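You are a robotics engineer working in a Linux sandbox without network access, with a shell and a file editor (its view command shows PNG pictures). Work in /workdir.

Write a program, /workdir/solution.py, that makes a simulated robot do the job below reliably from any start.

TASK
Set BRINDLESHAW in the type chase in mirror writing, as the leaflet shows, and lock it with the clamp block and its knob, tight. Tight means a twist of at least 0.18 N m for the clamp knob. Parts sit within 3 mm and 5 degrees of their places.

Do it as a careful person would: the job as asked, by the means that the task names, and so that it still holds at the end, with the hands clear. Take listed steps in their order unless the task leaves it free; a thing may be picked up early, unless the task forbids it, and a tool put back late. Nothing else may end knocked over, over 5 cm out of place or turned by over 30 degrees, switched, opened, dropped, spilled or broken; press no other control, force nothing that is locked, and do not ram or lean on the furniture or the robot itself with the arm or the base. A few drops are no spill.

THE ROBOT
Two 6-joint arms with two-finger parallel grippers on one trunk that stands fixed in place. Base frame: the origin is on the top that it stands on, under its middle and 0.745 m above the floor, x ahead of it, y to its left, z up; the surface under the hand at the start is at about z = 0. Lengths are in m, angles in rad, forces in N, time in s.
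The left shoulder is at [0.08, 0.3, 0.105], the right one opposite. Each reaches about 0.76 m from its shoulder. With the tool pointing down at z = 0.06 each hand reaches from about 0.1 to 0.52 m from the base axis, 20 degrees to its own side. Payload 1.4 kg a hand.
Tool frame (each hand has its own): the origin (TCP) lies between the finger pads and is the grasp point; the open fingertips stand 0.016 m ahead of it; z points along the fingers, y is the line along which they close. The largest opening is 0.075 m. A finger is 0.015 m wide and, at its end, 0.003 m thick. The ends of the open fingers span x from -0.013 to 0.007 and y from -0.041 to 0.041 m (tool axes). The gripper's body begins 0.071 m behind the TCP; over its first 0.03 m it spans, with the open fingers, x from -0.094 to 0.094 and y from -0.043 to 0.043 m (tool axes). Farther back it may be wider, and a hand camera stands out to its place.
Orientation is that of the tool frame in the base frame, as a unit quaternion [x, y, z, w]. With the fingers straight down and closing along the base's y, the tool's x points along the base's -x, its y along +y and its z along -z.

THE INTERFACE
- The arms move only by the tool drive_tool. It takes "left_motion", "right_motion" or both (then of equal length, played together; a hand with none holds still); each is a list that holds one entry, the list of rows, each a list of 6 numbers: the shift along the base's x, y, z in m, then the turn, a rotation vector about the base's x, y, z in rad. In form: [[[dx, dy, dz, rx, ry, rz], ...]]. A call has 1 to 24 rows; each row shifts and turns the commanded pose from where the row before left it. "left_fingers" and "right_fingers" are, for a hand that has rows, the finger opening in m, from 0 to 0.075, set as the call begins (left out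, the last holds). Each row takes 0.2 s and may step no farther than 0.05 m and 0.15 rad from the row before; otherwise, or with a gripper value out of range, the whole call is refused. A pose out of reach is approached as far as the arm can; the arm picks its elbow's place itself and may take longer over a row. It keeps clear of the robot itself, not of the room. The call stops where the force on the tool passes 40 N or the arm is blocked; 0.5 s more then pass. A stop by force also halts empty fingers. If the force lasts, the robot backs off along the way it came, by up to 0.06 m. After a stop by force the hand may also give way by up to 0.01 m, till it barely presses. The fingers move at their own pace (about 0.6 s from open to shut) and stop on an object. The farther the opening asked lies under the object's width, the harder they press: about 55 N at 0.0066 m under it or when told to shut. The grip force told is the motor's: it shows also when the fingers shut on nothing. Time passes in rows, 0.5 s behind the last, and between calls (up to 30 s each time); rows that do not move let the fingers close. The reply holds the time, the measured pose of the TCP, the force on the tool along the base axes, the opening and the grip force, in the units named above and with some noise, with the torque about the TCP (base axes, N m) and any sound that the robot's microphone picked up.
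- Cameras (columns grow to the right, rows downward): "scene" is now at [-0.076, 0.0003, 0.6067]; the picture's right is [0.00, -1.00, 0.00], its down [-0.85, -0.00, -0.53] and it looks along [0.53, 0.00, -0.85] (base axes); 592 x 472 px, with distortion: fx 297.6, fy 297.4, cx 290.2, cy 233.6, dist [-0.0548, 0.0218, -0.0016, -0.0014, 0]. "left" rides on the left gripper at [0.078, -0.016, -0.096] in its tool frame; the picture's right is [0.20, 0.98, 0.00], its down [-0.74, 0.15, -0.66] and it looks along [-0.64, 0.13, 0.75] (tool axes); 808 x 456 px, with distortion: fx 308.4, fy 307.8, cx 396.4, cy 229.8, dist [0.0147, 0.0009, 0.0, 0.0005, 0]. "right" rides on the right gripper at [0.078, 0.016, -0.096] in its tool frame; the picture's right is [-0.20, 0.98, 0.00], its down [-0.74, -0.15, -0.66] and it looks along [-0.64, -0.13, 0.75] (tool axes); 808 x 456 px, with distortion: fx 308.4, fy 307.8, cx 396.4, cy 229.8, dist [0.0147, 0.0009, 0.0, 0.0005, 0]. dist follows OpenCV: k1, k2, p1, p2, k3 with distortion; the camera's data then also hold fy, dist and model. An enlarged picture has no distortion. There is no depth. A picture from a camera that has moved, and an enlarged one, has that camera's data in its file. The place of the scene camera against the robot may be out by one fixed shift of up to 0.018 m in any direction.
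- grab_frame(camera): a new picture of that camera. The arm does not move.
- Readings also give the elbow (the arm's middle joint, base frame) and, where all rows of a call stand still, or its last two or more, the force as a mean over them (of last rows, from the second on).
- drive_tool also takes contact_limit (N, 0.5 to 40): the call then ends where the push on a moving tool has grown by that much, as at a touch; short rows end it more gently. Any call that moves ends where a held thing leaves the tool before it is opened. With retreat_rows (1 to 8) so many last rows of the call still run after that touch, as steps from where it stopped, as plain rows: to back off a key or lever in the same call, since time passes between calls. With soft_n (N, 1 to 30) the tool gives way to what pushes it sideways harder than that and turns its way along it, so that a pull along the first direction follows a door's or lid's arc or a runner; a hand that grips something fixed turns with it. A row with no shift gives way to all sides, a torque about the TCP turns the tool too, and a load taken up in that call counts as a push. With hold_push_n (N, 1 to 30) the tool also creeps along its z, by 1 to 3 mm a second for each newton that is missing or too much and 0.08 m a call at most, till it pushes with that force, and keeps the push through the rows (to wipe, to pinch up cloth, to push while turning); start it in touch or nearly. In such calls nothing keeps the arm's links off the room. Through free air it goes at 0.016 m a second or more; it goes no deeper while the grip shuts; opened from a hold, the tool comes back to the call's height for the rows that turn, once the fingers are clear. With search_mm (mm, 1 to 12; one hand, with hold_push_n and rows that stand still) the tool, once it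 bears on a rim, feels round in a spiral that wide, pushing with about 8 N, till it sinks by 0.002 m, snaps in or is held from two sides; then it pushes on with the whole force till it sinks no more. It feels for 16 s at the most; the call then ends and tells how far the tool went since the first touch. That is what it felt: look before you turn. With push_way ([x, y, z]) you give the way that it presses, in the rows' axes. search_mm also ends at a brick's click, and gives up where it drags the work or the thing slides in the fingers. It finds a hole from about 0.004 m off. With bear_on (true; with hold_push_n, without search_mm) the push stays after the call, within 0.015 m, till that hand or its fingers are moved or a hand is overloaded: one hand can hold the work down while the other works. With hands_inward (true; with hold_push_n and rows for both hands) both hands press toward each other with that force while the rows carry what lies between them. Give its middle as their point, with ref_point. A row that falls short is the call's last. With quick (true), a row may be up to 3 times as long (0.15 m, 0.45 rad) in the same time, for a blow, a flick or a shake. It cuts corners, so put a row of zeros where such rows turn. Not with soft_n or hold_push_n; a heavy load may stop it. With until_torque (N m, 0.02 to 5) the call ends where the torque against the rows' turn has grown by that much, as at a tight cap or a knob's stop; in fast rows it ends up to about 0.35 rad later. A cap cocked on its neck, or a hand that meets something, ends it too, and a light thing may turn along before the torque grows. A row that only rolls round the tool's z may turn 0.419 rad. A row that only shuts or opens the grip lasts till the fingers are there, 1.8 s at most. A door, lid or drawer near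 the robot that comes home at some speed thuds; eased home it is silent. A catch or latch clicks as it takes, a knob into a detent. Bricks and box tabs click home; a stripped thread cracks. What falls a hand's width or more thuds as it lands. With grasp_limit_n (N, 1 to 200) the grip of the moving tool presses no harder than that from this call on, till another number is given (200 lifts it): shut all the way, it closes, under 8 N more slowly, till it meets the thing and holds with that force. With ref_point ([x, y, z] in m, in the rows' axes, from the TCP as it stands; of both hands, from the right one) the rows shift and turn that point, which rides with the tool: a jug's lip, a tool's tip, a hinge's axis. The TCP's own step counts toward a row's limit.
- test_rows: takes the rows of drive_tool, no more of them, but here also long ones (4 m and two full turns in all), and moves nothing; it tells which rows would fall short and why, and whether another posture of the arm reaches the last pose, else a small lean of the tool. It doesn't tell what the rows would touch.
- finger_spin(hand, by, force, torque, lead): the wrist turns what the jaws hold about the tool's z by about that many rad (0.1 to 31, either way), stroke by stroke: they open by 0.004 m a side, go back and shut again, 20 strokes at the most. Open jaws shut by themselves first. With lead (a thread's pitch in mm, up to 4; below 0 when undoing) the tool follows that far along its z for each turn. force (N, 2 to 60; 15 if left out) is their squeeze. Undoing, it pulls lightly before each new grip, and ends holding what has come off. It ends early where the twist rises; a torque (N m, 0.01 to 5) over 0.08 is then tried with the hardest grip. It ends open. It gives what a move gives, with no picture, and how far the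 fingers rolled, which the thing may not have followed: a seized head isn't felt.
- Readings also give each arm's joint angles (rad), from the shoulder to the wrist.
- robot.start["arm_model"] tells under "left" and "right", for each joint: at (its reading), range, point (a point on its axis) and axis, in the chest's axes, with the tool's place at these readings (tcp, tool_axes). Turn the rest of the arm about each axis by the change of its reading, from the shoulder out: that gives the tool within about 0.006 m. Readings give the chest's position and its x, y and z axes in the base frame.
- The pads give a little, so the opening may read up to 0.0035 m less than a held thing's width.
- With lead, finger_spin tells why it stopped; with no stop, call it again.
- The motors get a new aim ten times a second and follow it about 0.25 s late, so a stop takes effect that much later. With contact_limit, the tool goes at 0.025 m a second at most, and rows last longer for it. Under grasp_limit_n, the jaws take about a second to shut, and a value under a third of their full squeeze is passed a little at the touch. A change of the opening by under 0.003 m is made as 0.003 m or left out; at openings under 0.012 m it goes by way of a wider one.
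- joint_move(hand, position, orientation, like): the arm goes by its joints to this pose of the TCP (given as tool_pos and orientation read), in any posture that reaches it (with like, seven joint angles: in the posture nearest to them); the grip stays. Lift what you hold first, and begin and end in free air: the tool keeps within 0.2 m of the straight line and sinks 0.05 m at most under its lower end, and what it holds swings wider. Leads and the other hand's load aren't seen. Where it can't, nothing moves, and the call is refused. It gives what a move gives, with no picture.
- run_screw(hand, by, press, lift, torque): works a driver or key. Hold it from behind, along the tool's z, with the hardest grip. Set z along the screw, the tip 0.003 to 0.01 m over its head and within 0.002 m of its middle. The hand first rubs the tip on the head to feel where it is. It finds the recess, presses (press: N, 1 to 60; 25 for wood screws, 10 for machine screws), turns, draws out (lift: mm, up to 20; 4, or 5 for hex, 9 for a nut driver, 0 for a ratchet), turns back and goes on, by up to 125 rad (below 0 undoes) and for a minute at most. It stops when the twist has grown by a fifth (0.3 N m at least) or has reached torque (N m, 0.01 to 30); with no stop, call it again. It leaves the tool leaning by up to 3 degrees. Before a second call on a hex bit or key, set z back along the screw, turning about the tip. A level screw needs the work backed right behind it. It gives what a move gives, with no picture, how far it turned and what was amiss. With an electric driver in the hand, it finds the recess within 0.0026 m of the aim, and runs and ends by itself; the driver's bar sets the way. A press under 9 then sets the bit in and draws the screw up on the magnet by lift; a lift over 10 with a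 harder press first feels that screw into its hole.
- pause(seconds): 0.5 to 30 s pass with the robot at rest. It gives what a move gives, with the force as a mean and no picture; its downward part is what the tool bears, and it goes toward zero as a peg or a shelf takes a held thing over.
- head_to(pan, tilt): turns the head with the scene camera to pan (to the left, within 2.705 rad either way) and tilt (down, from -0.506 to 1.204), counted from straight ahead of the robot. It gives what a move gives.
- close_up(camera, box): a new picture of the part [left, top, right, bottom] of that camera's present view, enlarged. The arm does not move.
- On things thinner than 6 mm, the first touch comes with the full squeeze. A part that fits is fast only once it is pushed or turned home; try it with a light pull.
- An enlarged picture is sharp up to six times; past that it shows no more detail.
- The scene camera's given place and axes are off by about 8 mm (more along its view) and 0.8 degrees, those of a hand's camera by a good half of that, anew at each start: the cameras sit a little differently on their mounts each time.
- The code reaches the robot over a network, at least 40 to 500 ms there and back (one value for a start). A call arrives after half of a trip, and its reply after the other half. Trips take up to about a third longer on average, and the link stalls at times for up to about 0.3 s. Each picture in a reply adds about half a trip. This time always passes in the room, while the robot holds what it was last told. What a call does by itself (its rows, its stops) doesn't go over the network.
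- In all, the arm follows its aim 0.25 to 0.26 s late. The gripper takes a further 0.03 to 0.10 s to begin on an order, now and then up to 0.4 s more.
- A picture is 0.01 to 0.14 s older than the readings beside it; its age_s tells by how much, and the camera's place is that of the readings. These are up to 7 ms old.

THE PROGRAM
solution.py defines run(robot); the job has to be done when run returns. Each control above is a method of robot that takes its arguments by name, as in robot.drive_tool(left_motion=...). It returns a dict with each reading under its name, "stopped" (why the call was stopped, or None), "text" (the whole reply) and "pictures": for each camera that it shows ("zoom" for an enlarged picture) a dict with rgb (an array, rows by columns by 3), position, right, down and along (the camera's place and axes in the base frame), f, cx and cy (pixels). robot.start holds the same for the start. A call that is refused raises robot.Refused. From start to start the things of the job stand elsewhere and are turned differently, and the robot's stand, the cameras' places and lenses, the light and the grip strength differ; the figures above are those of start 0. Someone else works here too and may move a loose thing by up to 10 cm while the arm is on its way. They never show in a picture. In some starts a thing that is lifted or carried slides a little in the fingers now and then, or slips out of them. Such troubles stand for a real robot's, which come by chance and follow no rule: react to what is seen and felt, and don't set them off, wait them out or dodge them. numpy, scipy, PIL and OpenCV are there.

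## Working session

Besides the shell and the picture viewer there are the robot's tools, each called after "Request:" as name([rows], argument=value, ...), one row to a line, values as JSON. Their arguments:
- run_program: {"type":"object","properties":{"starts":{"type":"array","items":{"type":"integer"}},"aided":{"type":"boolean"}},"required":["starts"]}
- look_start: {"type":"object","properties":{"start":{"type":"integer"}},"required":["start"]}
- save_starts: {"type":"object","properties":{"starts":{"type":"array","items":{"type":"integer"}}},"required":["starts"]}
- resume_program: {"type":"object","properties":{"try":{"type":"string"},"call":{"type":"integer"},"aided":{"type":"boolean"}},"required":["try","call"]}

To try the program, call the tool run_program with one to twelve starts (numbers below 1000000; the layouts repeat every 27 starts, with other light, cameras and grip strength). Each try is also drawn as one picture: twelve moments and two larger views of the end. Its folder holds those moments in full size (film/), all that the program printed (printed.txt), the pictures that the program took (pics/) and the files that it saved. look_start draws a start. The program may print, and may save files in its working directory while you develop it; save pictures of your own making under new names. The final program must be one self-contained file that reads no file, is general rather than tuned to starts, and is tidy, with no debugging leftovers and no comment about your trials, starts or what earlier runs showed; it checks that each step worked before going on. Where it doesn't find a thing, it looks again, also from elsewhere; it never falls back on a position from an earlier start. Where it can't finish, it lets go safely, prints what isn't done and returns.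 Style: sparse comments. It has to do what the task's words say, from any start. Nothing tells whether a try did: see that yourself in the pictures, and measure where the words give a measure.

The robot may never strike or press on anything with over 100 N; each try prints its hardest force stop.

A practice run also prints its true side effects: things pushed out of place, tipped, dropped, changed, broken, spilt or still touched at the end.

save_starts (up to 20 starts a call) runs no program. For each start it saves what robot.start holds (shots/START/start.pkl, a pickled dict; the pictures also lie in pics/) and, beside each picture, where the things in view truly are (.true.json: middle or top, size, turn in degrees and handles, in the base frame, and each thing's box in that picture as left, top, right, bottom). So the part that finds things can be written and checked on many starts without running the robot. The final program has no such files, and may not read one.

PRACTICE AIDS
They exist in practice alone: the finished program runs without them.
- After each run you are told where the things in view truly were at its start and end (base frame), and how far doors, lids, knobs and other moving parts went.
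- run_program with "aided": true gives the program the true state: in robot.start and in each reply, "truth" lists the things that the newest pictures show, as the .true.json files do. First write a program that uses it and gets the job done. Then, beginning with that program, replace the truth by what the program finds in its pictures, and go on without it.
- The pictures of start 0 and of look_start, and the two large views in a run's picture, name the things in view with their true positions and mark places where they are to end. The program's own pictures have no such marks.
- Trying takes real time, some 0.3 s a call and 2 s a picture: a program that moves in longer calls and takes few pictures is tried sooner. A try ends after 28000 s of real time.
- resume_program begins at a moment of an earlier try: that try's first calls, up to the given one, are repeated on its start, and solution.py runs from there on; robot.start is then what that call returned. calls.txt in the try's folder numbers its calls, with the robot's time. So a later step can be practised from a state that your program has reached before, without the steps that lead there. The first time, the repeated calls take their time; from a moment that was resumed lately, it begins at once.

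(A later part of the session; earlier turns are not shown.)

```bash
cd /workdir && cat src/models.py src/solids.py
```

```text
# Part frames: origin under the middle, x along the line of type (away from the stud), z up.
DEPTH, SHOULDER, FACE = 21.0 * MM, 21.2 * MM, 23.6 * MM
WIDTH = {c: w * MM for c, w in dict(B=13.7, R=14.4, I=9.6, N=15.8, D=15.3, L=12.7, E=13.2, S=14.2, H=15.0,
                                    A=17.5, W=21.0, T=15.0, C=16.2).items()}
GLYPHS = {
    "B": "0,83 -18,78 -34,67 -43,52 -45,30 -42,21 -33,6 -47,-8 -53,-26 -53,-39 -44,-62 -31,-75 -16,-81 -4,-83 53,-83"
         " 53,83|-22,-18 -10,-10 27,-9 27,-57 -8,-57 -19,-51 -27,-36|-16,48 -4,57 27,57 27,17 -4,17 -15,25 -19,38",
    "R": "57,83 -6,83 -24,75 -39,62 -49,40 -49,26 -46,14 -34,-4 -16,-16 -57,-83 -27,-83 11,-19 31,-19 31,-83 57,-83"
         "|-18,47 -5,57 31,57 31,7 0,7 -14,13 -23,30",
    "I": "-33,83 -33,57 -13,57 -13,-57 -33,-57 -33,-83 33,-83 33,-57 13,-57 13,57 33,57 33,83",
    "N": "-63,83 -63,-83 -43,-83 37,30 37,-83 63,-83 63,83 43,83 -37,-30 -37,83",
    "D": "-20,73 -36,61 -47,47 -58,24 -61,0 -58,-24 -47,-47 -36,-61 -20,-73 -2,-81 16,-83 61,-83 61,83 16,83 -2,81"
         "|35,57 35,-57 6,-56 -10,-49 -26,-33 -35,-8 -35,8 -26,33 -10,49 6,56",
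    "L": "48,83 22,83 22,-57 -48,-57 -48,-83 48,-83",
    "E": "-51,83 -51,57 25,57 25,16 -36,16 -36,-10 25,-10 25,-57 -51,-57 -51,-83 51,-83 51,83",
    "S": "0,83 -16,81 -32,74 -53,56 -35,37 -18,52 0,57 18,52 28,40 28,30 17,17 -16,11 -33,3 -45,-6 -52,-19 -56,-36"
         " -52,-51 -42,-66 -31,-75 -16,-81 0,-83 16,-81 32,-74 53,-56 35,-37 18,-52 0,-57 -18,-52 -28,-40 -28,-30"
         " -17,-17 16,-11 33,-3 45,6 52,19 56,36 52,51 42,66 31,75 16,81",
    "H": "-59,83 -59,-83 -33,-83 -33,-13 33,-13 33,-83 59,-83 59,83 33,83 33,13 -33,13 -33,83",
    "A": "-14,83 -72,-83 -45,-83 -30,-41 30,-41 45,-83 72,-83 14,83|0,44 21,-15 -21,-15",
    "W": "90,83 63,83 38,-26 8,76 -8,76 -38,-26 -63,83 -90,83 -51,-83 -28,-83 0,11 28,-83 51,-83",
    "T": "-59,83 -59,57 -13,57 -13,-83 13,-83 13,57 59,57 59,83",
    "C": "-10,83 -36,78 -67,57 -53,36 -25,54 -9,57 9,53 22,44 34,29 40,10 40,-10 34,-29 22,-44 9,-53 -9,-57 -25,-54"
         " -53,-36 -67,-57 -36,-78 -10,-83 17,-78 41,-62 58,-41 66,-14 66,14 58,41 41,62 17,78",
}
CHASE_END, CHASE_SIDE, FLOOR = 124.5 * MM, 34.9 * MM, 12.4 * MM
WALL_TOP, WALL_OUT, WALL_IN, BEVEL, CHANNEL_END = 22.4 * MM, 23.07 * MM, 10.95 * MM, 1.2 * MM, 113.42 * MM
STUD_X, STUD_TOP, STUD_R = -97.5 * MM, 39.75 * MM, 3.0 * MM
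BLOCK, HOLE_X, HOLE_R = np.array([60.0, 21.0, 20.7]) * MM, -15.05 * MM, 3.65 * MM
KNOB_R, KNOB_ROOT, KNOB_BORE, KNOB_TEETH = 14.5 * MM, 13.45 * MM, 3.43 * MM, 24
KNOB_NECK, KNOB_H, PITCH = 6.0 * MM, 18.0 * MM, 1.0 * MM

ANY, DARKER, WARMER = (0, 0, 0), (-0.33, -0.34, -0.33), (0.8, 0, -0.6)
OFF_BLUE, OFF_RED, OFF_BRASS, LESS_YELLOW = (0.3, 0, -1.1), (-0.8, 0.4, 0), (-0.6, -0.2, 0.8), (0.4, -1.2, 0)

# A letter that has fallen over is named with the number of its lie. One quarter turn about -y rights it,
# or lays it on a side if it is face down.
LIES = [rot((0, math.pi / 2, 0)) @ rot((0, 0, k * math.pi / 2)) for k in range(4)] + [rot((0, math.pi, 0))]


def part_of(name):
    return name.rstrip("01234")


def fallen(name):
    return name != part_of(name)


def size_of(name):
    if fallen(name):
        return np.abs(LIES[int(name[1])]) @ size_of(name[0])
    if name in WIDTH:
        return np.array([WIDTH[name], DEPTH, FACE])
    return {"block": BLOCK, "knob": np.array([2 * KNOB_R, 2 * KNOB_R, KNOB_H])}[name]


def clockwise(xy):
    xy = np.asarray(xy, float)
    return xy if (xy[:, 0] * np.roll(xy[:, 1], -1) - xy[:, 1] * np.roll(xy[:, 0], -1)).sum() < 0 else xy[::-1]


def loop(xy, z, step, change, trim=0.0008):
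    p = np.column_stack([xy, np.full(len(xy), z)])
    return np.vstack([edge(a, b, step, change, min(trim, 0.3 * np.linalg.norm(b - a)))
                      for a, b in zip(p, np.roll(p, -1, 0))])


def oblong(a, b):
    return np.array([(a, b), (a, -b), (-a, -b), (-a, b)])


def ring(x, radius, n):
    a = -2 * math.pi * np.arange(n) / n
    return np.column_stack([x + radius * np.cos(a), radius * np.sin(a)])


def faces_eye(e, eye):
    return (eye[1] - e[:, 1]) * e[:, 3] - (eye[0] - e[:, 0]) * e[:, 4] > 0


def box_edges(size, eye, step, outline, crease):
    """Edges of a box on the origin: outline(face) and crease(face, neighbour) give their colour change."""
    half, middle, out = np.asarray(size) / 2, np.array([0, 0, size[2] / 2]), []
    faces = [(k, s) for k in range(3) for s in (1, -1)]
    shown = {(k, s): s * (eye[k] - middle[k]) - half[k] > 0.04 * np.linalg.norm(eye) for k, s in faces}
    for k, s in (f for f in faces if shown[f]):
        for j, u in (f for f in faces if f[0] != k):
            change = crease((k, s), (j, u)) if shown[j, u] else outline((k, s))
            if change is not None:
                way = np.cross(u * np.eye(3)[j], s * np.eye(3)[k])
                centre = middle + (s * np.eye(3)[k] + u * np.eye(3)[j]) * half
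                out.append(edge(centre - way * half, centre + way * half, step, change))
    return np.vstack(out) if out else np.zeros((0, 9))


@lru_cache(None)
def glyph(letter):
    parts = [np.array([p.split(",") for p in part.split()], float) * 0.1 * MM for part in GLYPHS[letter].split("|")]
    return [clockwise(p)[::-1 if k else 1] for k, p in enumerate(parts)]


@lru_cache(None)
def glyph_ink(letter):
    ink = np.zeros((260, 260), np.uint8)
    cv2.fillPoly(ink, [np.rint((p / MM * 10 + 130) * 8).astype(np.int32) for p in glyph(letter)], 1, shift=3)
    return ink


@lru_cache(None)
def glyph_rim(letter):
    return np.vstack([loop(p, FACE, 1.8 * MM, DARKER, 0.5 * MM) for p in glyph(letter)])


def letter_edges(letter, eye):
    size = (WIDTH[letter], DEPTH, SHOULDER)
    body = box_edges(size, eye, 1.8 * MM, lambda f: WARMER if f == (2, 1) else OFF_BRASS,
                     lambda f, g: WARMER if f == (2, 1) else None)
    if eye[2] < FACE + 0.2 * np.linalg.norm(eye):
        return body
    rim = glyph_rim(letter).copy()
    rim[faces_eye(rim, eye), 2] = SHOULDER
    e = np.vstack([rim, body])
    # Keep the samples whose outer side is not covered by the raised letter.
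    p = e[:, :3] + 0.35 * MM * np.column_stack([-e[:, 4], e[:, 3], np.zeros(len(e))])
    free = np.ones(len(e), bool)
    for z in np.linspace(SHOULDER, FACE, 4):
        q = p + (eye - p) * ((z - p[:, 2]) / (eye[2] - p[:, 2]))[:, None]
        j = np.clip(np.rint(q[:, :2] / MM * 10 + 130).astype(int), 0, 259)
        free &= glyph_ink(letter)[j[:, 1], j[:, 0]] == 0
    return e[free]


def fallen_edges(name, eye):
    m = LIES[int(name[1])]
    t = pose((0, 0, size_of(name)[2] / 2) - m[:, 2] * FACE / 2, m)
    size = np.abs(m) @ (WIDTH[name[0]], DEPTH, SHOULDER)
    foot = apply(t, (0, 0, SHOULDER / 2)) - (0, 0, size[2] / 2)
    body = box_edges(size, eye - foot, 1.8 * MM, lambda f: LESS_YELLOW if f == (2, 1) else ANY,
                     lambda f, g: LESS_YELLOW if f == (2, 1) else None)
    body[:, :3] += foot
    if m[2, 2] < -0.5:
        return body
    # From above, the raised letter shows as a light strip beside the body.
    p = apply(t, glyph_rim(name[0])[:, :3])
    p = p[~((np.abs(p[:, 1] - p[:, 1:2]) < MM) & (p[:, 2] > p[:, 2:] + 1.5 * MM)).any(1)]
    strip = np.column_stack([p, np.tile(np.r_[0, -1, 0, LESS_YELLOW], (len(p), 1))])
    solid = (pose(foot), -size * (0.5, 0.5, 0), size * (0.5, 0.5, 1) + (MM / 2, 0, 0))
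    return np.vstack([body, strip[~shadowed(p, eye, [solid])]])


def block_edges(eye):
    e = box_edges(BLOCK, eye, 2.5 * MM, lambda f: OFF_RED, lambda f, g: ANY if f > g else None)
    if min(eye[2], BLOCK[2] - eye[2]) > 0:
        return e
    above = eye[2] > 0
    return np.vstack([e, loop(ring(HOLE_X, HOLE_R, 20)[::-1 if above else 1], BLOCK[2] * above, 1, (-1, 0, 0))])


def post_edges(x, radius, low, high, eye, step):
    way = np.array([eye[0] - x, eye[1], 0]) / (math.hypot(eye[0] - x, eye[1]) + 1e-9)
    side = np.array([-way[1], way[0], 0]) * radius
    a, b = np.array([x, 0, low]), np.array([x, 0, high])
    return np.vstack([edge(b + side, a + side, step, DARKER), edge(a - side, b - side, step, DARKER)])


def knob_edges(eye):
    star = ring(0, 1.0, 2 * KNOB_TEETH) * np.tile([KNOB_R, KNOB_ROOT], KNOB_TEETH)[:, None]
    top, foot = loop(star, KNOB_H, 1, DARKER), loop(star, KNOB_NECK, 1, DARKER)
    toward = eye[:2] / (np.linalg.norm(eye[:2]) + 1e-9)
    foot = foot[faces_eye(foot, eye) & (foot[:, :2] @ toward > 0.6 * KNOB_R)]
    return np.vstack([top, foot, loop(ring(0, KNOB_BORE, 20)[::-1], KNOB_H, 1, DARKER)])


def stud_edges(eye, low=FLOOR):
    return np.vstack([post_edges(STUD_X, STUD_R * 0.95, low + MM, STUD_TOP - MM, eye, 1.5 * MM),
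                      loop(ring(STUD_X, 2 * MM, 10), STUD_TOP, 1, ANY)])


@lru_cache(None)
def chase_rims():
    def rim(a, b, z, change, inward=False):
        c = oblong(a, b)[::-1 if inward else 1]
        return np.vstack([edge((*p, z), (*q, z), 1.6 * MM if p[0] == q[0] else 5 * MM, change)
                          for p, q in zip(c, np.roll(c, -1, 0))])
    base = rim(CHASE_END, CHASE_SIDE, FLOOR, OFF_BLUE)
    return (base[np.abs(base[:, 1]) > WALL_OUT + MM], rim(CHASE_END, WALL_OUT, WALL_TOP, OFF_BLUE),
            rim(CHANNEL_END + BEVEL, WALL_IN + BEVEL, WALL_TOP, ANY, True),
            rim(CHANNEL_END, WALL_IN, WALL_TOP - BEVEL, DARKER, True))


def chase_edges(eye):
    base, wall, upper, lower = chase_rims()
    walls = [(np.eye(4), (-CHASE_END, -WALL_OUT - MM, FLOOR), (CHASE_END, WALL_OUT + MM, WALL_TOP))]
    bevel = np.column_stack([-lower[:, 4], lower[:, 3], np.ones(len(lower))])
    return np.vstack([base[~shadowed(base[:, :3], eye, walls)], wall, upper,
                      lower[((eye - lower[:, :3]) * bevel).sum(1) > 0], stud_edges(eye)])


def card_edges(eye):
    corners = apply(CARD_FACE, np.array([(-0.5, 0, 0), (-0.5, 0, 1), (0.5, 0, 1), (0.5, 0, 0)]) * (CARD_WIDTH, 0, CARD_SLANT))
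    return np.vstack([edge(a, b, 0.01, DARKER) for a, b in zip(corners, np.roll(corners, -1, 0))])


def edges_of(name, eye):
    if name in WIDTH:
        return letter_edges(name, eye)
    if fallen(name):
        return fallen_edges(name, eye)
    return {"block": block_edges, "knob": knob_edges, "chase": chase_edges, "card": card_edges}[name](eye)


# A finger in the tool frame, y counted outward from its pad.
TIP, PAD_FRONT, PAD_BACK, BACK_SLOPE = 15.5 * MM, 5.3 * MM, -5.1 * MM, 0.84
FINGER_HULLS = np.array([
    [(6.5, -0.3, 15.8), (6.5, 3.2, 15), (-5.3, -0.3, 15.6), (-5.3, 3.2, 15), (6.5, 0, -8), (6.5, 7.3, -8),
     (-25, 0, -8), (-25, 8, -8)],
    [(6.5, 0, -8), (6.5, 7.3, -8), (-25, 0, -8), (-25, 8, -8), (7, 0, -64), (7, 26, -56), (-62, 0, -52),
     (-62, 30, -56)]]) * MM


def nominal_lens(hand):
    s = SIDE[hand]
    along, right = np.array([-0.6432, 0.1332 * s, 0.7540]), np.array([0.2026 * s, 0.9793, 0])
    u, _, v = np.linalg.svd(np.column_stack([right, np.cross(along, right), along]))
    return pose((0.0783, -0.0162 * s, -0.0961), u @ v)


def finger_edges(opening):
    lines = (((6.4, 3.17, 12.5), (6.4, 5.9, -2.7), 1.1), ((-4.3, 0.03, 15.3), (4.5, 0.03, 15.5), 1.5),
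             ((-21.3, 0.03, -4.0), (-6.7, 0.03, 13.2), 2.2), ((6.4, 1.2, 14.65), (6.4, 2.8, 14.65), 0.5))
    return np.vstack([edge(*[np.array((x * MM, s * (opening / 2 + y * MM), z * MM)) for x, y, z in (a, b)],
                           step * MM, ANY, 0) for a, b, step in lines for s in (1, -1)])


def finger_mask(view, tool, opening):
    mask = np.zeros((view.h, view.w), np.float32)
    shapes = [hull * (1, s, 1) + (0, s * opening / 2, 0) for hull in FINGER_HULLS for s in (1, -1)]
    shapes.append(np.array([(x, y, z) for x in (-0.09, 0.012) for y in (-0.06, 0.06) for z in (-0.056, -0.08)]))
    for shape in shapes:
        cv2.fillConvexPoly(mask, cv2.convexHull(np.rint(view.project(apply(tool, shape))).astype(np.int32)), 1.0)
    return cv2.dilate(mask, np.ones((5, 5)))


# Solids are boxes (frame, low corner, high corner).
CARD_WIDTH, CARD_SLANT, CARD_FOOT, CARD_HEIGHT = 0.42, 0.297, 0.0965, 0.265
CARD_FACE = pose((0, -CARD_FOOT, 0), (-math.acos(CARD_HEIGHT / CARD_SLANT), 0, 0))
MAST = [(np.eye(4), (-0.05, -0.05, 0), (0.05, 0.05, 0.045)),
        (pose(r=(0, -0.33, 0)), (-0.025, -0.022, 0), (0.04, 0.022, 0.5))]
LINKS = ((0, (-0.045, -0.04, -0.105), (0.055, 0.04, 0.04)),
         (1, (-0.036, -0.04, 0), (0.036, 0.04, 0.17)),
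         (1, (-0.04, -0.052, 0.17), (0.04, 0.052, 0.30)),
         (2, (-0.09, -0.045, -0.03), (0.0, 0.045, 0.10)),
         (2, (-0.092, -0.038, 0.10), (-0.028, 0.038, 0.275)),
         (3, (-0.035, -0.04, 0), (0.065, 0.04, 0.10)),
         (6, (-0.078, -0.034, -0.15), (-0.01, 0.034, -0.08)),
         (6, (-0.094, -0.045, -0.101), (0.01, 0.045, -0.06)),
         (6, (0.01, -0.034, -0.122), (0.1, 0.034, -0.078)))


def card_solids(t):
    return [(t @ CARD_FACE, (-CARD_WIDTH / 2, 0, 0), (CARD_WIDTH / 2, 0.05, CARD_SLANT)),
            (t, (-CARD_WIDTH / 2, 0, 0), (CARD_WIDTH / 2, CARD_FOOT, 0.19))]


def arm_solids(hand, q, opening):
    frames = chain(hand, q)
    side = opening / 2
    return [(frames[k], low, high) for k, low, high in LINKS] + [
        (frames[6], (-0.062, -side - 0.034, -0.08), (0.007, side + 0.034, -0.035)),
        (frames[6], (-0.04, -side - 0.016, -0.035), (0.007, side + 0.016, -0.008)),
        (frames[6], (-0.018, -side - 0.007, -0.008), (0.007, side + 0.007, 0.016))]


def grown(solids, by):
    return [(frame, np.subtract(low, by), np.add(high, by)) for frame, low, high in solids]


def solids_of(name, t):
    if name == "card":
        return card_solids(t)
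    if name == "chase":
        return [(t, (-CHASE_END, -CHASE_SIDE, 0), (CHASE_END, CHASE_SIDE, FLOOR)),
                (t, (-CHASE_END, -WALL_OUT, 0), (CHASE_END, WALL_OUT, WALL_TOP)),
                (t, (STUD_X - STUD_R, -STUD_R, 0), (STUD_X + STUD_R, STUD_R, STUD_TOP))]
    x, y, z = size_of(name)
    if name in WIDTH:
        return [(t, (-x / 2, -y / 2, 0), (x / 2, y / 2, SHOULDER)),
                (t, (1.5 * MM - x / 2, 2.2 * MM - y / 2, SHOULDER), (x / 2 - 1.5 * MM, y / 2 - 2.2 * MM, z))]
    return [(t, (-x / 2, -y / 2, 0), (x / 2, y / 2, z))]


@lru_cache(None)
def skin(low, high):
    sides = [np.linspace(a, b, int((b - a) / 0.035) + 2) for a, b in zip(low, high)]
    p = np.stack(np.meshgrid(*sides), -1).reshape(-1, 3)
    return p[((p == low) | (p == high)).any(1)]


def points_of(solids):
    return np.vstack([apply(frame, skin(tuple(low), tuple(high))) for frame, low, high in solids])


def distance(points, solids):
    """The least distance from the points to the solids; below zero inside one."""
    least = 1.0
    for frame, low, high in solids:
        p = (points - frame[:3, 3]) @ frame[:3, :3]
        out = np.maximum(low - p, p - high)
        least = min(least, (np.linalg.norm(np.maximum(out, 0), axis=1) + np.minimum(out.max(1), 0)).min())
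    return least
```

```bash
cd /workdir && cat src/find.py
```

```text
class Ground:
    """A picture laid flat on one level of the room."""

    def __init__(self, view, z, step, middle=(0.1, 0.0), half=0.76, slant=2.6):
        self.step, self.low = step, np.asarray(middle[:2]) - half
        s = np.arange(int(2 * half / step) + 1) * step
        x, y = np.meshgrid(self.low[0] + s, self.low[1] + s)
        shrink = step * view.f[0] / max(view.eye[2, 3], 0.05)
        self.rgb, self.seen = view.colours(np.stack([x, y, np.full_like(x, z)], -1), 0.3 * shrink)
        self.seen &= np.hypot(x - view.eye[0, 3], y - view.eye[1, 3]) < slant * view.eye[2, 3]

    def tint(self, weights):
        return self.rgb @ np.float32(weights) / (self.rgb.sum(2) + 40)

    def usual(self, feature):
        return np.median(feature[self.seen]) if self.seen.any() else 0.0

    def peaks(self, feature, inner, outer, turns, least):
        """Poses at which a feature (0 to 1) fills an oblong and is missing from a larger one around it."""
        s = np.arange(-int(math.hypot(*outer) / self.step) - 1, int(math.hypot(*outer) / self.step) + 2) * self.step
        x, y = np.meshgrid(s, s)
        feature = np.float32(np.where(self.seen, np.clip(feature, 0, 1), 0.25))
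        best, turn = np.full(feature.shape, -1, np.float32), np.zeros(feature.shape)
        for a in np.arange(turns) * math.pi / turns:
            u, v = np.abs(x * math.cos(a) + y * math.sin(a)), np.abs(y * math.cos(a) - x * math.sin(a))
            core, gap, whole = (np.clip(np.minimum(p - u, q - v) / self.step + 0.5, 0, 1)
                                for p, q in (inner, np.add(inner, outer) / 2, outer))
            kernel = core / core.sum() - (whole - gap) / (whole - gap).sum()
            score = cv2.filter2D(feature, -1, np.float32(kernel))
            turn[score > best] = a
            best = np.maximum(best, score)
        found = []
        while len(found) < 3 and best.max() > least:
            i, j = np.unravel_index(best.argmax(), best.shape)
            found.append((float(best[i, j]), pose((*(self.low + self.step * np.array([j, i])), 0), (0, 0, turn[i, j]))))
            cv2.circle(best, (int(j), int(i)), len(s) // 2, -1, -1)
        return found


def spot_block(view):
    g = Ground(view, 0.015, 3 * MM)
    return g.peaks((g.tint((1, -2, 1)) - 0.06) / 0.07, (0.031, 0.013), (0.047, 0.031), 24, 0.45)


def spot_knob(view):
    g = Ground(view, KNOB_H, 2.5 * MM)
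    around = cv2.morphologyEx(np.where(g.seen, g.rgb.max(2), 255), cv2.MORPH_OPEN, np.ones((19, 19)))
    light = np.log((g.rgb.min(2) + 10) / (np.maximum(around, g.usual(g.rgb.min(2))) + 10))
    return g.peaks((light - 0.15) / 0.3, (0.011, 0.011), (0.027, 0.027), 4, 0.65)


def spot_chase(view):
    g = Ground(view, 0.02, 4 * MM)
    blue = g.tint((-1, 0, 1))
    return g.peaks((blue - g.usual(blue) - 0.008) / 0.028, (0.124, 0.033), (0.15, 0.058), 45, 0.4)


def spot_card(view):
    light = cv2.morphologyEx(view.rgb.min(2), cv2.MORPH_CLOSE, np.ones((15, 15)))
    white = max(np.percentile(light[view.hidden < 0.5], 97), 140)
    light = np.clip((light / white - 0.68) / 0.14, 0, 1) * (1 - view.hidden) + 0.4 * view.hidden
    rim = np.array([(u, 0, v) for u in np.linspace(-1, 1, 9) for v in np.linspace(-1, 1, 7) if max(abs(u), abs(v)) == 1])
    half = np.array([CARD_WIDTH, 0, CARD_SLANT]) / 2
    rng = np.random.default_rng(0)
    bearing, far = rng.uniform(-math.pi, math.pi, 20000), rng.uniform(0.35, 0.85, 20000)
    tries = np.column_stack([far * np.cos(bearing), far * np.sin(bearing), bearing + rng.uniform(-2.4, -0.7, 20000)])
    for margin in (0.03, 0.02, 0.015, 0.01, 0.007, 0.005):
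        p = apply(CARD_FACE, np.vstack([rim * (half - margin), rim * (half + margin)]) + (0, 0, half[2]))
        xy = (p[:, 0] + 1j * p[:, 1]) * np.exp(1j * tries[:, 2:]) + tries[:, :1] + 1j * tries[:, 1:2]
        uv = view.project(np.stack([xy.real, xy.imag, np.broadcast_to(p[:, 2], xy.shape)], -1))
        value = np.where(view.inside(uv), view.sample(uv, light), 0.4)
        score = value[:, :len(rim)].mean(1) - value[:, len(rim):].mean(1)
        best = tries[np.argsort(-score)[:40]]
        tries = np.repeat(best, 60, 0) + rng.standard_normal((2400, 3)) * margin * np.array([0.6, 0.6, 3])
    return [(score.max(), pose((*best[0, :2], 0), (0, 0, best[0, 2])))] if score.max() > 0.3 else []


def spot_warm(view):
    """Middles and sizes of the patches of wood or brass, the largest first."""
    g = Ground(view, 0.015, 3 * MM)
    warm = g.tint((1, 0, -1))
    mask = g.seen & (warm > min(g.usual(warm), 0.05) + 0.09) & (g.tint((1, -2, 1)) < 0.07) & (g.rgb.max(2) > 70)
    _, _, stats, _ = cv2.connectedComponentsWithStats(cv2.morphologyEx(np.uint8(mask), cv2.MORPH_CLOSE, np.ones((7, 7))))
    return [(np.r_[g.low + g.step * (box[:2] + box[2:4] / 2), 0.015], g.step * box[2:4].max() / 2)
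            for box in sorted(stats[1:], key=lambda box: -box[4]) if box[4] >= 12]


@lru_cache(None)
def type_patterns():
    x, y = np.meshgrid(np.arange(-14.0, 15), np.arange(-14.0, 15))
    names, inks, masks = [], [], []
    for letter in GLYPHS:
        ink = cv2.GaussianBlur(np.float32(glyph_ink(letter)), (0, 0), 7)
        for a in np.radians(np.arange(0, 360, 7.5)):
            u, v = x * math.cos(a) + y * math.sin(a), y * math.cos(a) - x * math.sin(a)
            mask = (np.abs(u) < WIDTH[letter] / MM / 2 - 0.3) & (np.abs(v) < DEPTH / MM / 2 - 0.7)
            shape = cv2.remap(ink, np.float32(10 * u + 130), np.float32(10 * v + 130), cv2.INTER_LINEAR)
            shape = (shape - shape[mask].mean()) * mask
            names.append((letter, a))
            inks.append(shape.ravel() / np.linalg.norm(shape))
            masks.append(mask.ravel())
    return names, np.float32(inks).T, np.float32(masks).T


def read_type(view, z, middle, half):
    """The letters that stand face up on the level z around a point: (score, letter, pose), the surest first."""
    g = Ground(view, z + FACE, MM, middle, half + 0.02, 1.5)
    red, blue = np.sqrt(g.rgb[..., 0] + 10), np.sqrt(g.rgb[..., 2] + 10)
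    ink = cv2.morphologyEx(blue, cv2.MORPH_TOPHAT, cv2.getStructuringElement(cv2.MORPH_ELLIPSE, (7, 7))) * g.seen
    dense = cv2.GaussianBlur(ink, (0, 0), 4.5)
    dense[:20], dense[-20:], dense[:, :20], dense[:, -20:] = 0, 0, 0, 0
    tops = np.argwhere((dense == cv2.dilate(dense, np.ones((13, 13)))) & (dense > 1.15))
    names, inks, masks = type_patterns()
    found = []
    for i, j in sorted(tops, key=lambda p: -dense[tuple(p)])[:14]:
        score = 1.0
        for image in (ink, red - 11):
            cuts = np.lib.stride_tricks.sliding_window_view(image[i - 19:i + 20, j - 19:j + 20], (29, 29)).reshape(121, -1)
            energy = np.maximum(cuts ** 2 @ masks - (cuts @ masks) ** 2 / masks.sum(0), 0)
            match = np.maximum(cuts @ inks, 1e-3)
            score = score * match / np.sqrt(energy + 100) * (match / match.max()) ** 0.3
        k, n = np.unravel_index(score.argmax(), score.shape)
        i, j = i + k // 11 - 5, j + k % 11 - 5
        if g.seen[i - 14:i + 15, j - 14:j + 15].ravel()[masks[:, n] > 0].mean() > 0.9:
            found.append((score[k, n], names[n][0], pose((*(g.low + MM * np.array([j, i])), z), (0, 0, names[n][1]))))
    return sorted(found, key=lambda f: -f[0])
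```

```bash
cd /workdir && cat src/world.py
```

```text
class Trouble(Exception):
    pass


def standing(shift, turn):
    return np.array([shift, shift, 0.3 * MM, 0.004, 0.004, turn])


def lift(z):
    return pose((0, 0, z))


def yaw_of(t):
    return math.atan2(t[1, 0], t[0, 0])


class World:
    """One Gaussian belief over the errors of the arms and the head and the poses of the things."""
    NOISE = np.diag([0.25 * MM] * 3 + [0.003] * 3) ** 2

    def __init__(self):
        self.value, self.slot, self.cov = {}, {}, np.zeros((0, 0))

    def __getitem__(self, name):
        return self.value[name]

    def __contains__(self, name):
        return name in self.value

    def things(self):
        return {name: t for name, t in self.value.items() if isinstance(name, str)}

    def put(self, name, value, spread):
        if name not in self.slot:
            self.slot[name] = slice(len(self.cov), len(self.cov) + 6)
            self.cov = np.pad(self.cov, (0, 6))
        s = self.slot[name]
        self.cov[s], self.cov[:, s] = 0, 0
        self.cov[s, s] = np.diag(spread) ** 2
        self.value[name] = value

    def loosen(self, name, spread, keep=1.0):
        s = self.slot[name]
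        self.cov[s] *= keep
        self.cov[:, s] *= keep
        self.cov[s, s] += np.diag(spread) ** 2

    def forget(self, name):
        self.value.pop(name, None)

    def seen_from(self, camera, t, name=None):
        """How the pose in which a camera sees a thing at t depends on the belief, and its covariance."""
        h = np.zeros((6, len(self.cov)))
        if name:
            h[:, self.slot[name]] = np.eye(6)
        for key, (speeds, spins) in camera.errors(t[:3, 3]).items():
            h[:, self.slot[key]] = -np.hstack([speeds @ t[:3, :3], spins @ t[:3, :3]]).T
        return h, h @ self.cov @ h.T + self.NOISE

    def surprise(self, camera, name, fit):
        _, s = self.seen_from(camera, self[name], name)
        d = difference(self[name], fit.pose, np.zeros(3))
        return d @ np.linalg.solve(np.eye(6) + fit.info @ s, fit.info @ d)

    def observe(self, camera, name, fit):
        h, s = self.seen_from(camera, self[name], name)
        after = np.linalg.inv(np.linalg.inv(s) + fit.info)
        gain = self.cov @ h.T @ np.linalg.inv(s)
        step = gain @ after @ (fit.info @ difference(self[name], fit.pose, np.zeros(3)) + fit.pull)
        self.cov -= gain @ (s - after) @ gain.T
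        for key, value in self.value.items():
            part = step[self.slot[key]]
            self.value[key] = value + part if value.ndim == 1 else shifted(value, part, np.zeros(3))


class Camera:
    def __init__(self, robot, world, name):
        self.robot, self.world, self.name = robot, world, name
        self.whole = View(robot.start["pictures"][name], self)

    def picture(self, at=None, size=0.0):
        """The whole picture, or a close-up that reaches at least size around a point of the room."""
        if at is None:
            return self.robot.grab_frame(camera=self.name)["pictures"][self.name]
        v = self.whole
        depth = max(apply(inv(self.eye), at)[2], 0.05)
        half = np.clip(size * v.f[0] / depth, v.h / 12, v.h / 2 - 1) * np.array([v.w / v.h, 1])
        middle = np.clip(v.project(at), half, (v.w, v.h) - half)
        box = [int(side) for side in np.r_[middle - half, middle + half]]
        return self.robot.close_up(camera=self.name, box=box)["pictures"]["zoom"]


class Head(Camera):
    def __init__(self, robot, world):
        super().__init__(robot, world, "scene")
        self.told = None
        world.put(("head", "shift"), np.zeros(6), [0.008] * 3 + [0.002] * 3)
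        world.put(("head", "mount"), np.zeros(6), [0.006, 0.006, 0.012, 0.014, 0.014, 0.014])

    @property
    def eye(self):
        shift, mount = self.world["head", "shift"], self.world["head", "mount"]
        return pose(shift[:3], shift[3:]) @ self.told @ pose(mount[:3], mount[3:])

    def errors(self, point):
        def free(t):
            axes = t[:3, :3].T
            return np.vstack([axes, np.cross(axes, point - t[:3, 3])]), np.vstack([0 * axes, axes])
        return {("head", "shift"): free(np.eye(4)), ("head", "mount"): free(self.eye)}

    def turn(self, pan):
        self.robot.head_to(pan=pan, tilt=1.05)
        self.robot.pause(seconds=0.5)
        self.world.loosen(("head", "mount"), [0.001] * 3 + [0.003] * 3)

    def view(self, at=None, size=0.0):
        pic = self.picture(at, size)
        u, _, v = np.linalg.svd(np.column_stack([pic["right"], pic["down"], pic["along"]]))
        self.told = pose(pic["position"], u @ v)
        return View(pic, self)


class Arm(Camera):
    """Moves one arm through joint space, allowing for the offsets and the friction of its joints."""
    OFFSET = np.radians([[-0.5, 0.5, 0.5, 2.0, 1.0, 0.0], [1.2, 1.0, 1.2, 2.0, 2.0, 3.0]])
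    PLAY = np.array([0.003, 0.002, 0.0025, 0.004, 0.004, 0.004])
    BAND = np.array([0.0046, 0.0092, 0.009, 0.007, 0.0068, 0.0077])

    def __init__(self, robot, world, hand):
        super().__init__(robot, world, hand)
        world.put((hand, "offset"), *self.OFFSET.copy())
        world.put((hand, "play"), np.zeros(6), self.PLAY)
        self.q = np.delete(robot.start[hand + "_joint angles"], 2)
        self.read(robot.start)
        self.aim, self.aim_known = self.q.copy(), False
        self.band, self.sag = self.BAND.copy(), np.zeros(6)
        self.lens, self.calibrated = nominal_lens(hand), False
        self.holds, self.in_hand = None, None

    def read(self, reply):
        h = self.name
        q = inverse(h, pose(reply[h + "_tool_pos"], Rotation.from_quat(reply[h + "_orientation"]).as_matrix()))
        told = np.delete(reply[h + "_joint angles"], 2)
        if np.abs(q - told).max() > 0.02:
            q = told
        moved = np.linalg.norm(q - self.q)
        keep = 0.85 * math.exp(-moved)
        self.world.value[h, "play"] *= keep
        self.world.loosen((h, "play"), self.PLAY * math.sqrt(1 - keep ** 2), keep)
        self.world.loosen((h, "offset"), self.PLAY * 0.15 * math.sqrt(moved))
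        self.q, self.opening, self.squeeze = q, reply[h + "_gripper_width"], reply[h + "_grip_force"]
        self.force, self.twist = np.array(reply[h + "_force"]), reply[h + "_ft_torque"][2]

    @property
    def error(self):
        return self.world[self.name, "offset"] + self.world[self.name, "play"]

    @property
    def tool(self):
        return forward(self.name, self.q + self.error)

    @property
    def eye(self):
        return self.tool @ self.lens

    def errors(self, point):
        s, frames = SIDE[self.name], chain(self.name, self.q + self.error)[:6]
        local = ((0, 0, -s), (0, 1, 0), (0, 1, 0), (0, 1, 0), (-s, 0, 0), (0, 0, -s))
        axes = np.array([f[:3, :3] @ axis for f, axis in zip(frames, local)])
        moves = np.cross(axes, point - np.array([f[:3, 3] for f in frames])), axes
        return {(self.name, "offset"): moves, (self.name, "play"): moves}

    def solids(self, q=None, opening=None):
        q = self.q if q is None else q
        return arm_solids(self.name, q + self.error, round(self.opening if opening is None else opening, 3))

    def joints(self, t):
        return inverse(self.name, t) - self.error

    def drive(self, aims, fingers=None, **options):
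        """Plays joint aims as rows, splitting those that are too long. Tells why it stopped, if it did."""
        rows, ends, last, before = [], [], self.aim, forward(self.name, self.aim)
        for aim in np.clip(aims, Q_LOW + 0.015, Q_HIGH - 0.015):
            goal = forward(self.name, aim)
            n = int(max(np.linalg.norm(goal[:3, 3] - before[:3, 3]) / 0.035,
                        np.linalg.norm(rotvec(goal[:3, :3] @ before[:3, :3].T)) / 0.13)) + 1
            for q in np.linspace(last, aim, n + 1)[1:]:
                t = forward(self.name, q)
                rows.append(np.r_[t[:3, 3] - before[:3, 3], rotvec(t[:3, :3] @ before[:3, :3].T)].tolist())
                ends.append(q)
                before = t
            last = aim
        if fingers is not None:
            options[self.name + "_fingers"] = float(fingers)
        for k in range(0, len(rows), 24):
            reply = self.robot.drive_tool(**{self.name + "_motion": [rows[k:k + 24]]}, **options)
            self.read(reply)
            self.aim = ends[k:k + 24][-1]
            stop = reply["stopped"] or next((key for key in reply if "out of reach" in key), None)
            if not stop and np.abs(self.aim - self.q).max() > 0.12:
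                stop = "the arm did not follow"
            if stop:
                note("STOPPED", stop, (self.aim - self.q) * 1e3)
                self.aim, self.aim_known = self.q.copy(), False
                return stop
        return None

    def reset_aim(self):
        """Rows are relative; in free air this ties them to a known pose again."""
        if not self.aim_known:
            aim = np.clip(self.q, Q_LOW + 0.03, Q_HIGH - 0.03)
            t = forward(self.name, aim)
            try:
                self.read(self.robot.joint_move(hand=self.name, position=t[:3, 3].tolist(), like=np.insert(aim, 2, 0).tolist(),
                                                orientation=Rotation.from_matrix(t[:3, :3]).as_quat().tolist()))
                self.aim, self.aim_known = aim, True
                note("reset aim", (self.q - aim) * 1e3)
            except self.robot.Refused as e:
                note("RESET REFUSED", str(e))

    def move(self, aims, **options):
        stop = self.drive(aims, **options)
        if stop:
            raise Trouble(stop)

    def lead(self, way):
        return self.sag + np.sign(way) * self.band

    def straight(self, t, pace=0.005):
        """Joint aims for a straight way from where the tool is to t, each leading its joint by the friction."""
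        here = self.tool
        turn = rotvec(t[:3, :3] @ here[:3, :3].T)
        n = int(max(np.linalg.norm(t[:3, 3] - here[:3, 3]) / pace, np.linalg.norm(turn) / (8 * pace))) + 1
        qs = [self.joints(pose(here[:3, 3] + s * (t[:3, 3] - here[:3, 3]), rot(s * turn) @ here[:3, :3]))
              for s in np.arange(1, n + 1) / n]
        way = (qs[-1] - self.q) * (np.abs(qs[-1] - self.q) > 0.003)
        return [q + self.lead(way) for q in qs + qs[-1:]]

    def along(self, poses):
        """Joint aims through a series of tool poses."""
        qs = np.array([self.joints(t) for t in poses])
        ways = np.gradient(qs, axis=0)
        aims = qs + self.sag + self.band * np.tanh(ways / 0.002)
        return [*aims, aims[-1]]

    def line(self, t, pace=0.005, **options):
        self.move(self.straight(t, pace), **options)

    def settle(self, t, tolerance=0.6 * MM, tries=4):
        """Brings the tool down to rest at t, each joint always arriving from the same side."""
        goal = self.joints(t)
        way = goal - self.joints(lift(0.012) @ t)
        way[[0, 4, 5]] = 0.02, 0.03, 0.03
        way = np.sign(way) * np.maximum(np.abs(way), 0.02)
        for _ in range(tries):
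            goal = self.joints(t)
            back = goal - way + self.lead(-way)
            self.move([back, back] + [goal - s * way + self.lead(way) for s in (0.75, 0.5, 0.25, 0, 0)])
            late = np.clip(goal - self.q, -0.008, 0.008)
            self.sag += 0.3 * late
            self.band = np.clip(self.band + 0.1 * np.sign(way) * late, 0.5 * self.BAND, 1.6 * self.BAND)
            miss = (self.tool - t)[:3, 3]
            note("settle", miss * 1e3, late * 1e3)
            if np.linalg.norm(miss[:2]) < tolerance:
                break

    def relax(self):
        self.move([self.q + self.sag] * 2)

    def grip(self, opening, rows=4, **options):
        return self.drive([self.aim] * rows, fingers=opening, **options)

    def view(self, at=None, size=0.0):
        view = View(self.picture(at, size), self)
        view.hidden = finger_mask(view, self.tool, self.opening)
        return view

    def calibrate(self):
        """Finds where the camera sits on the hand from the fingertips in its picture."""
        view = View(self.picture(apply(self.tool, (0, 0, 0.008)), 0.033), self)
        cov = np.diag([0.005] * 3 + [0.012] * 3) ** 2
        fit = track([view], lambda eye: finger_edges(self.opening), self.tool, cov, self.lens[:3, 3], 70)
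        note("lens", fit.support, difference(self.tool, fit.pose, np.zeros(3)) * U)
        if fit.support > 0.7:
            self.lens, self.calibrated = inv(fit.pose) @ self.eye, True
```

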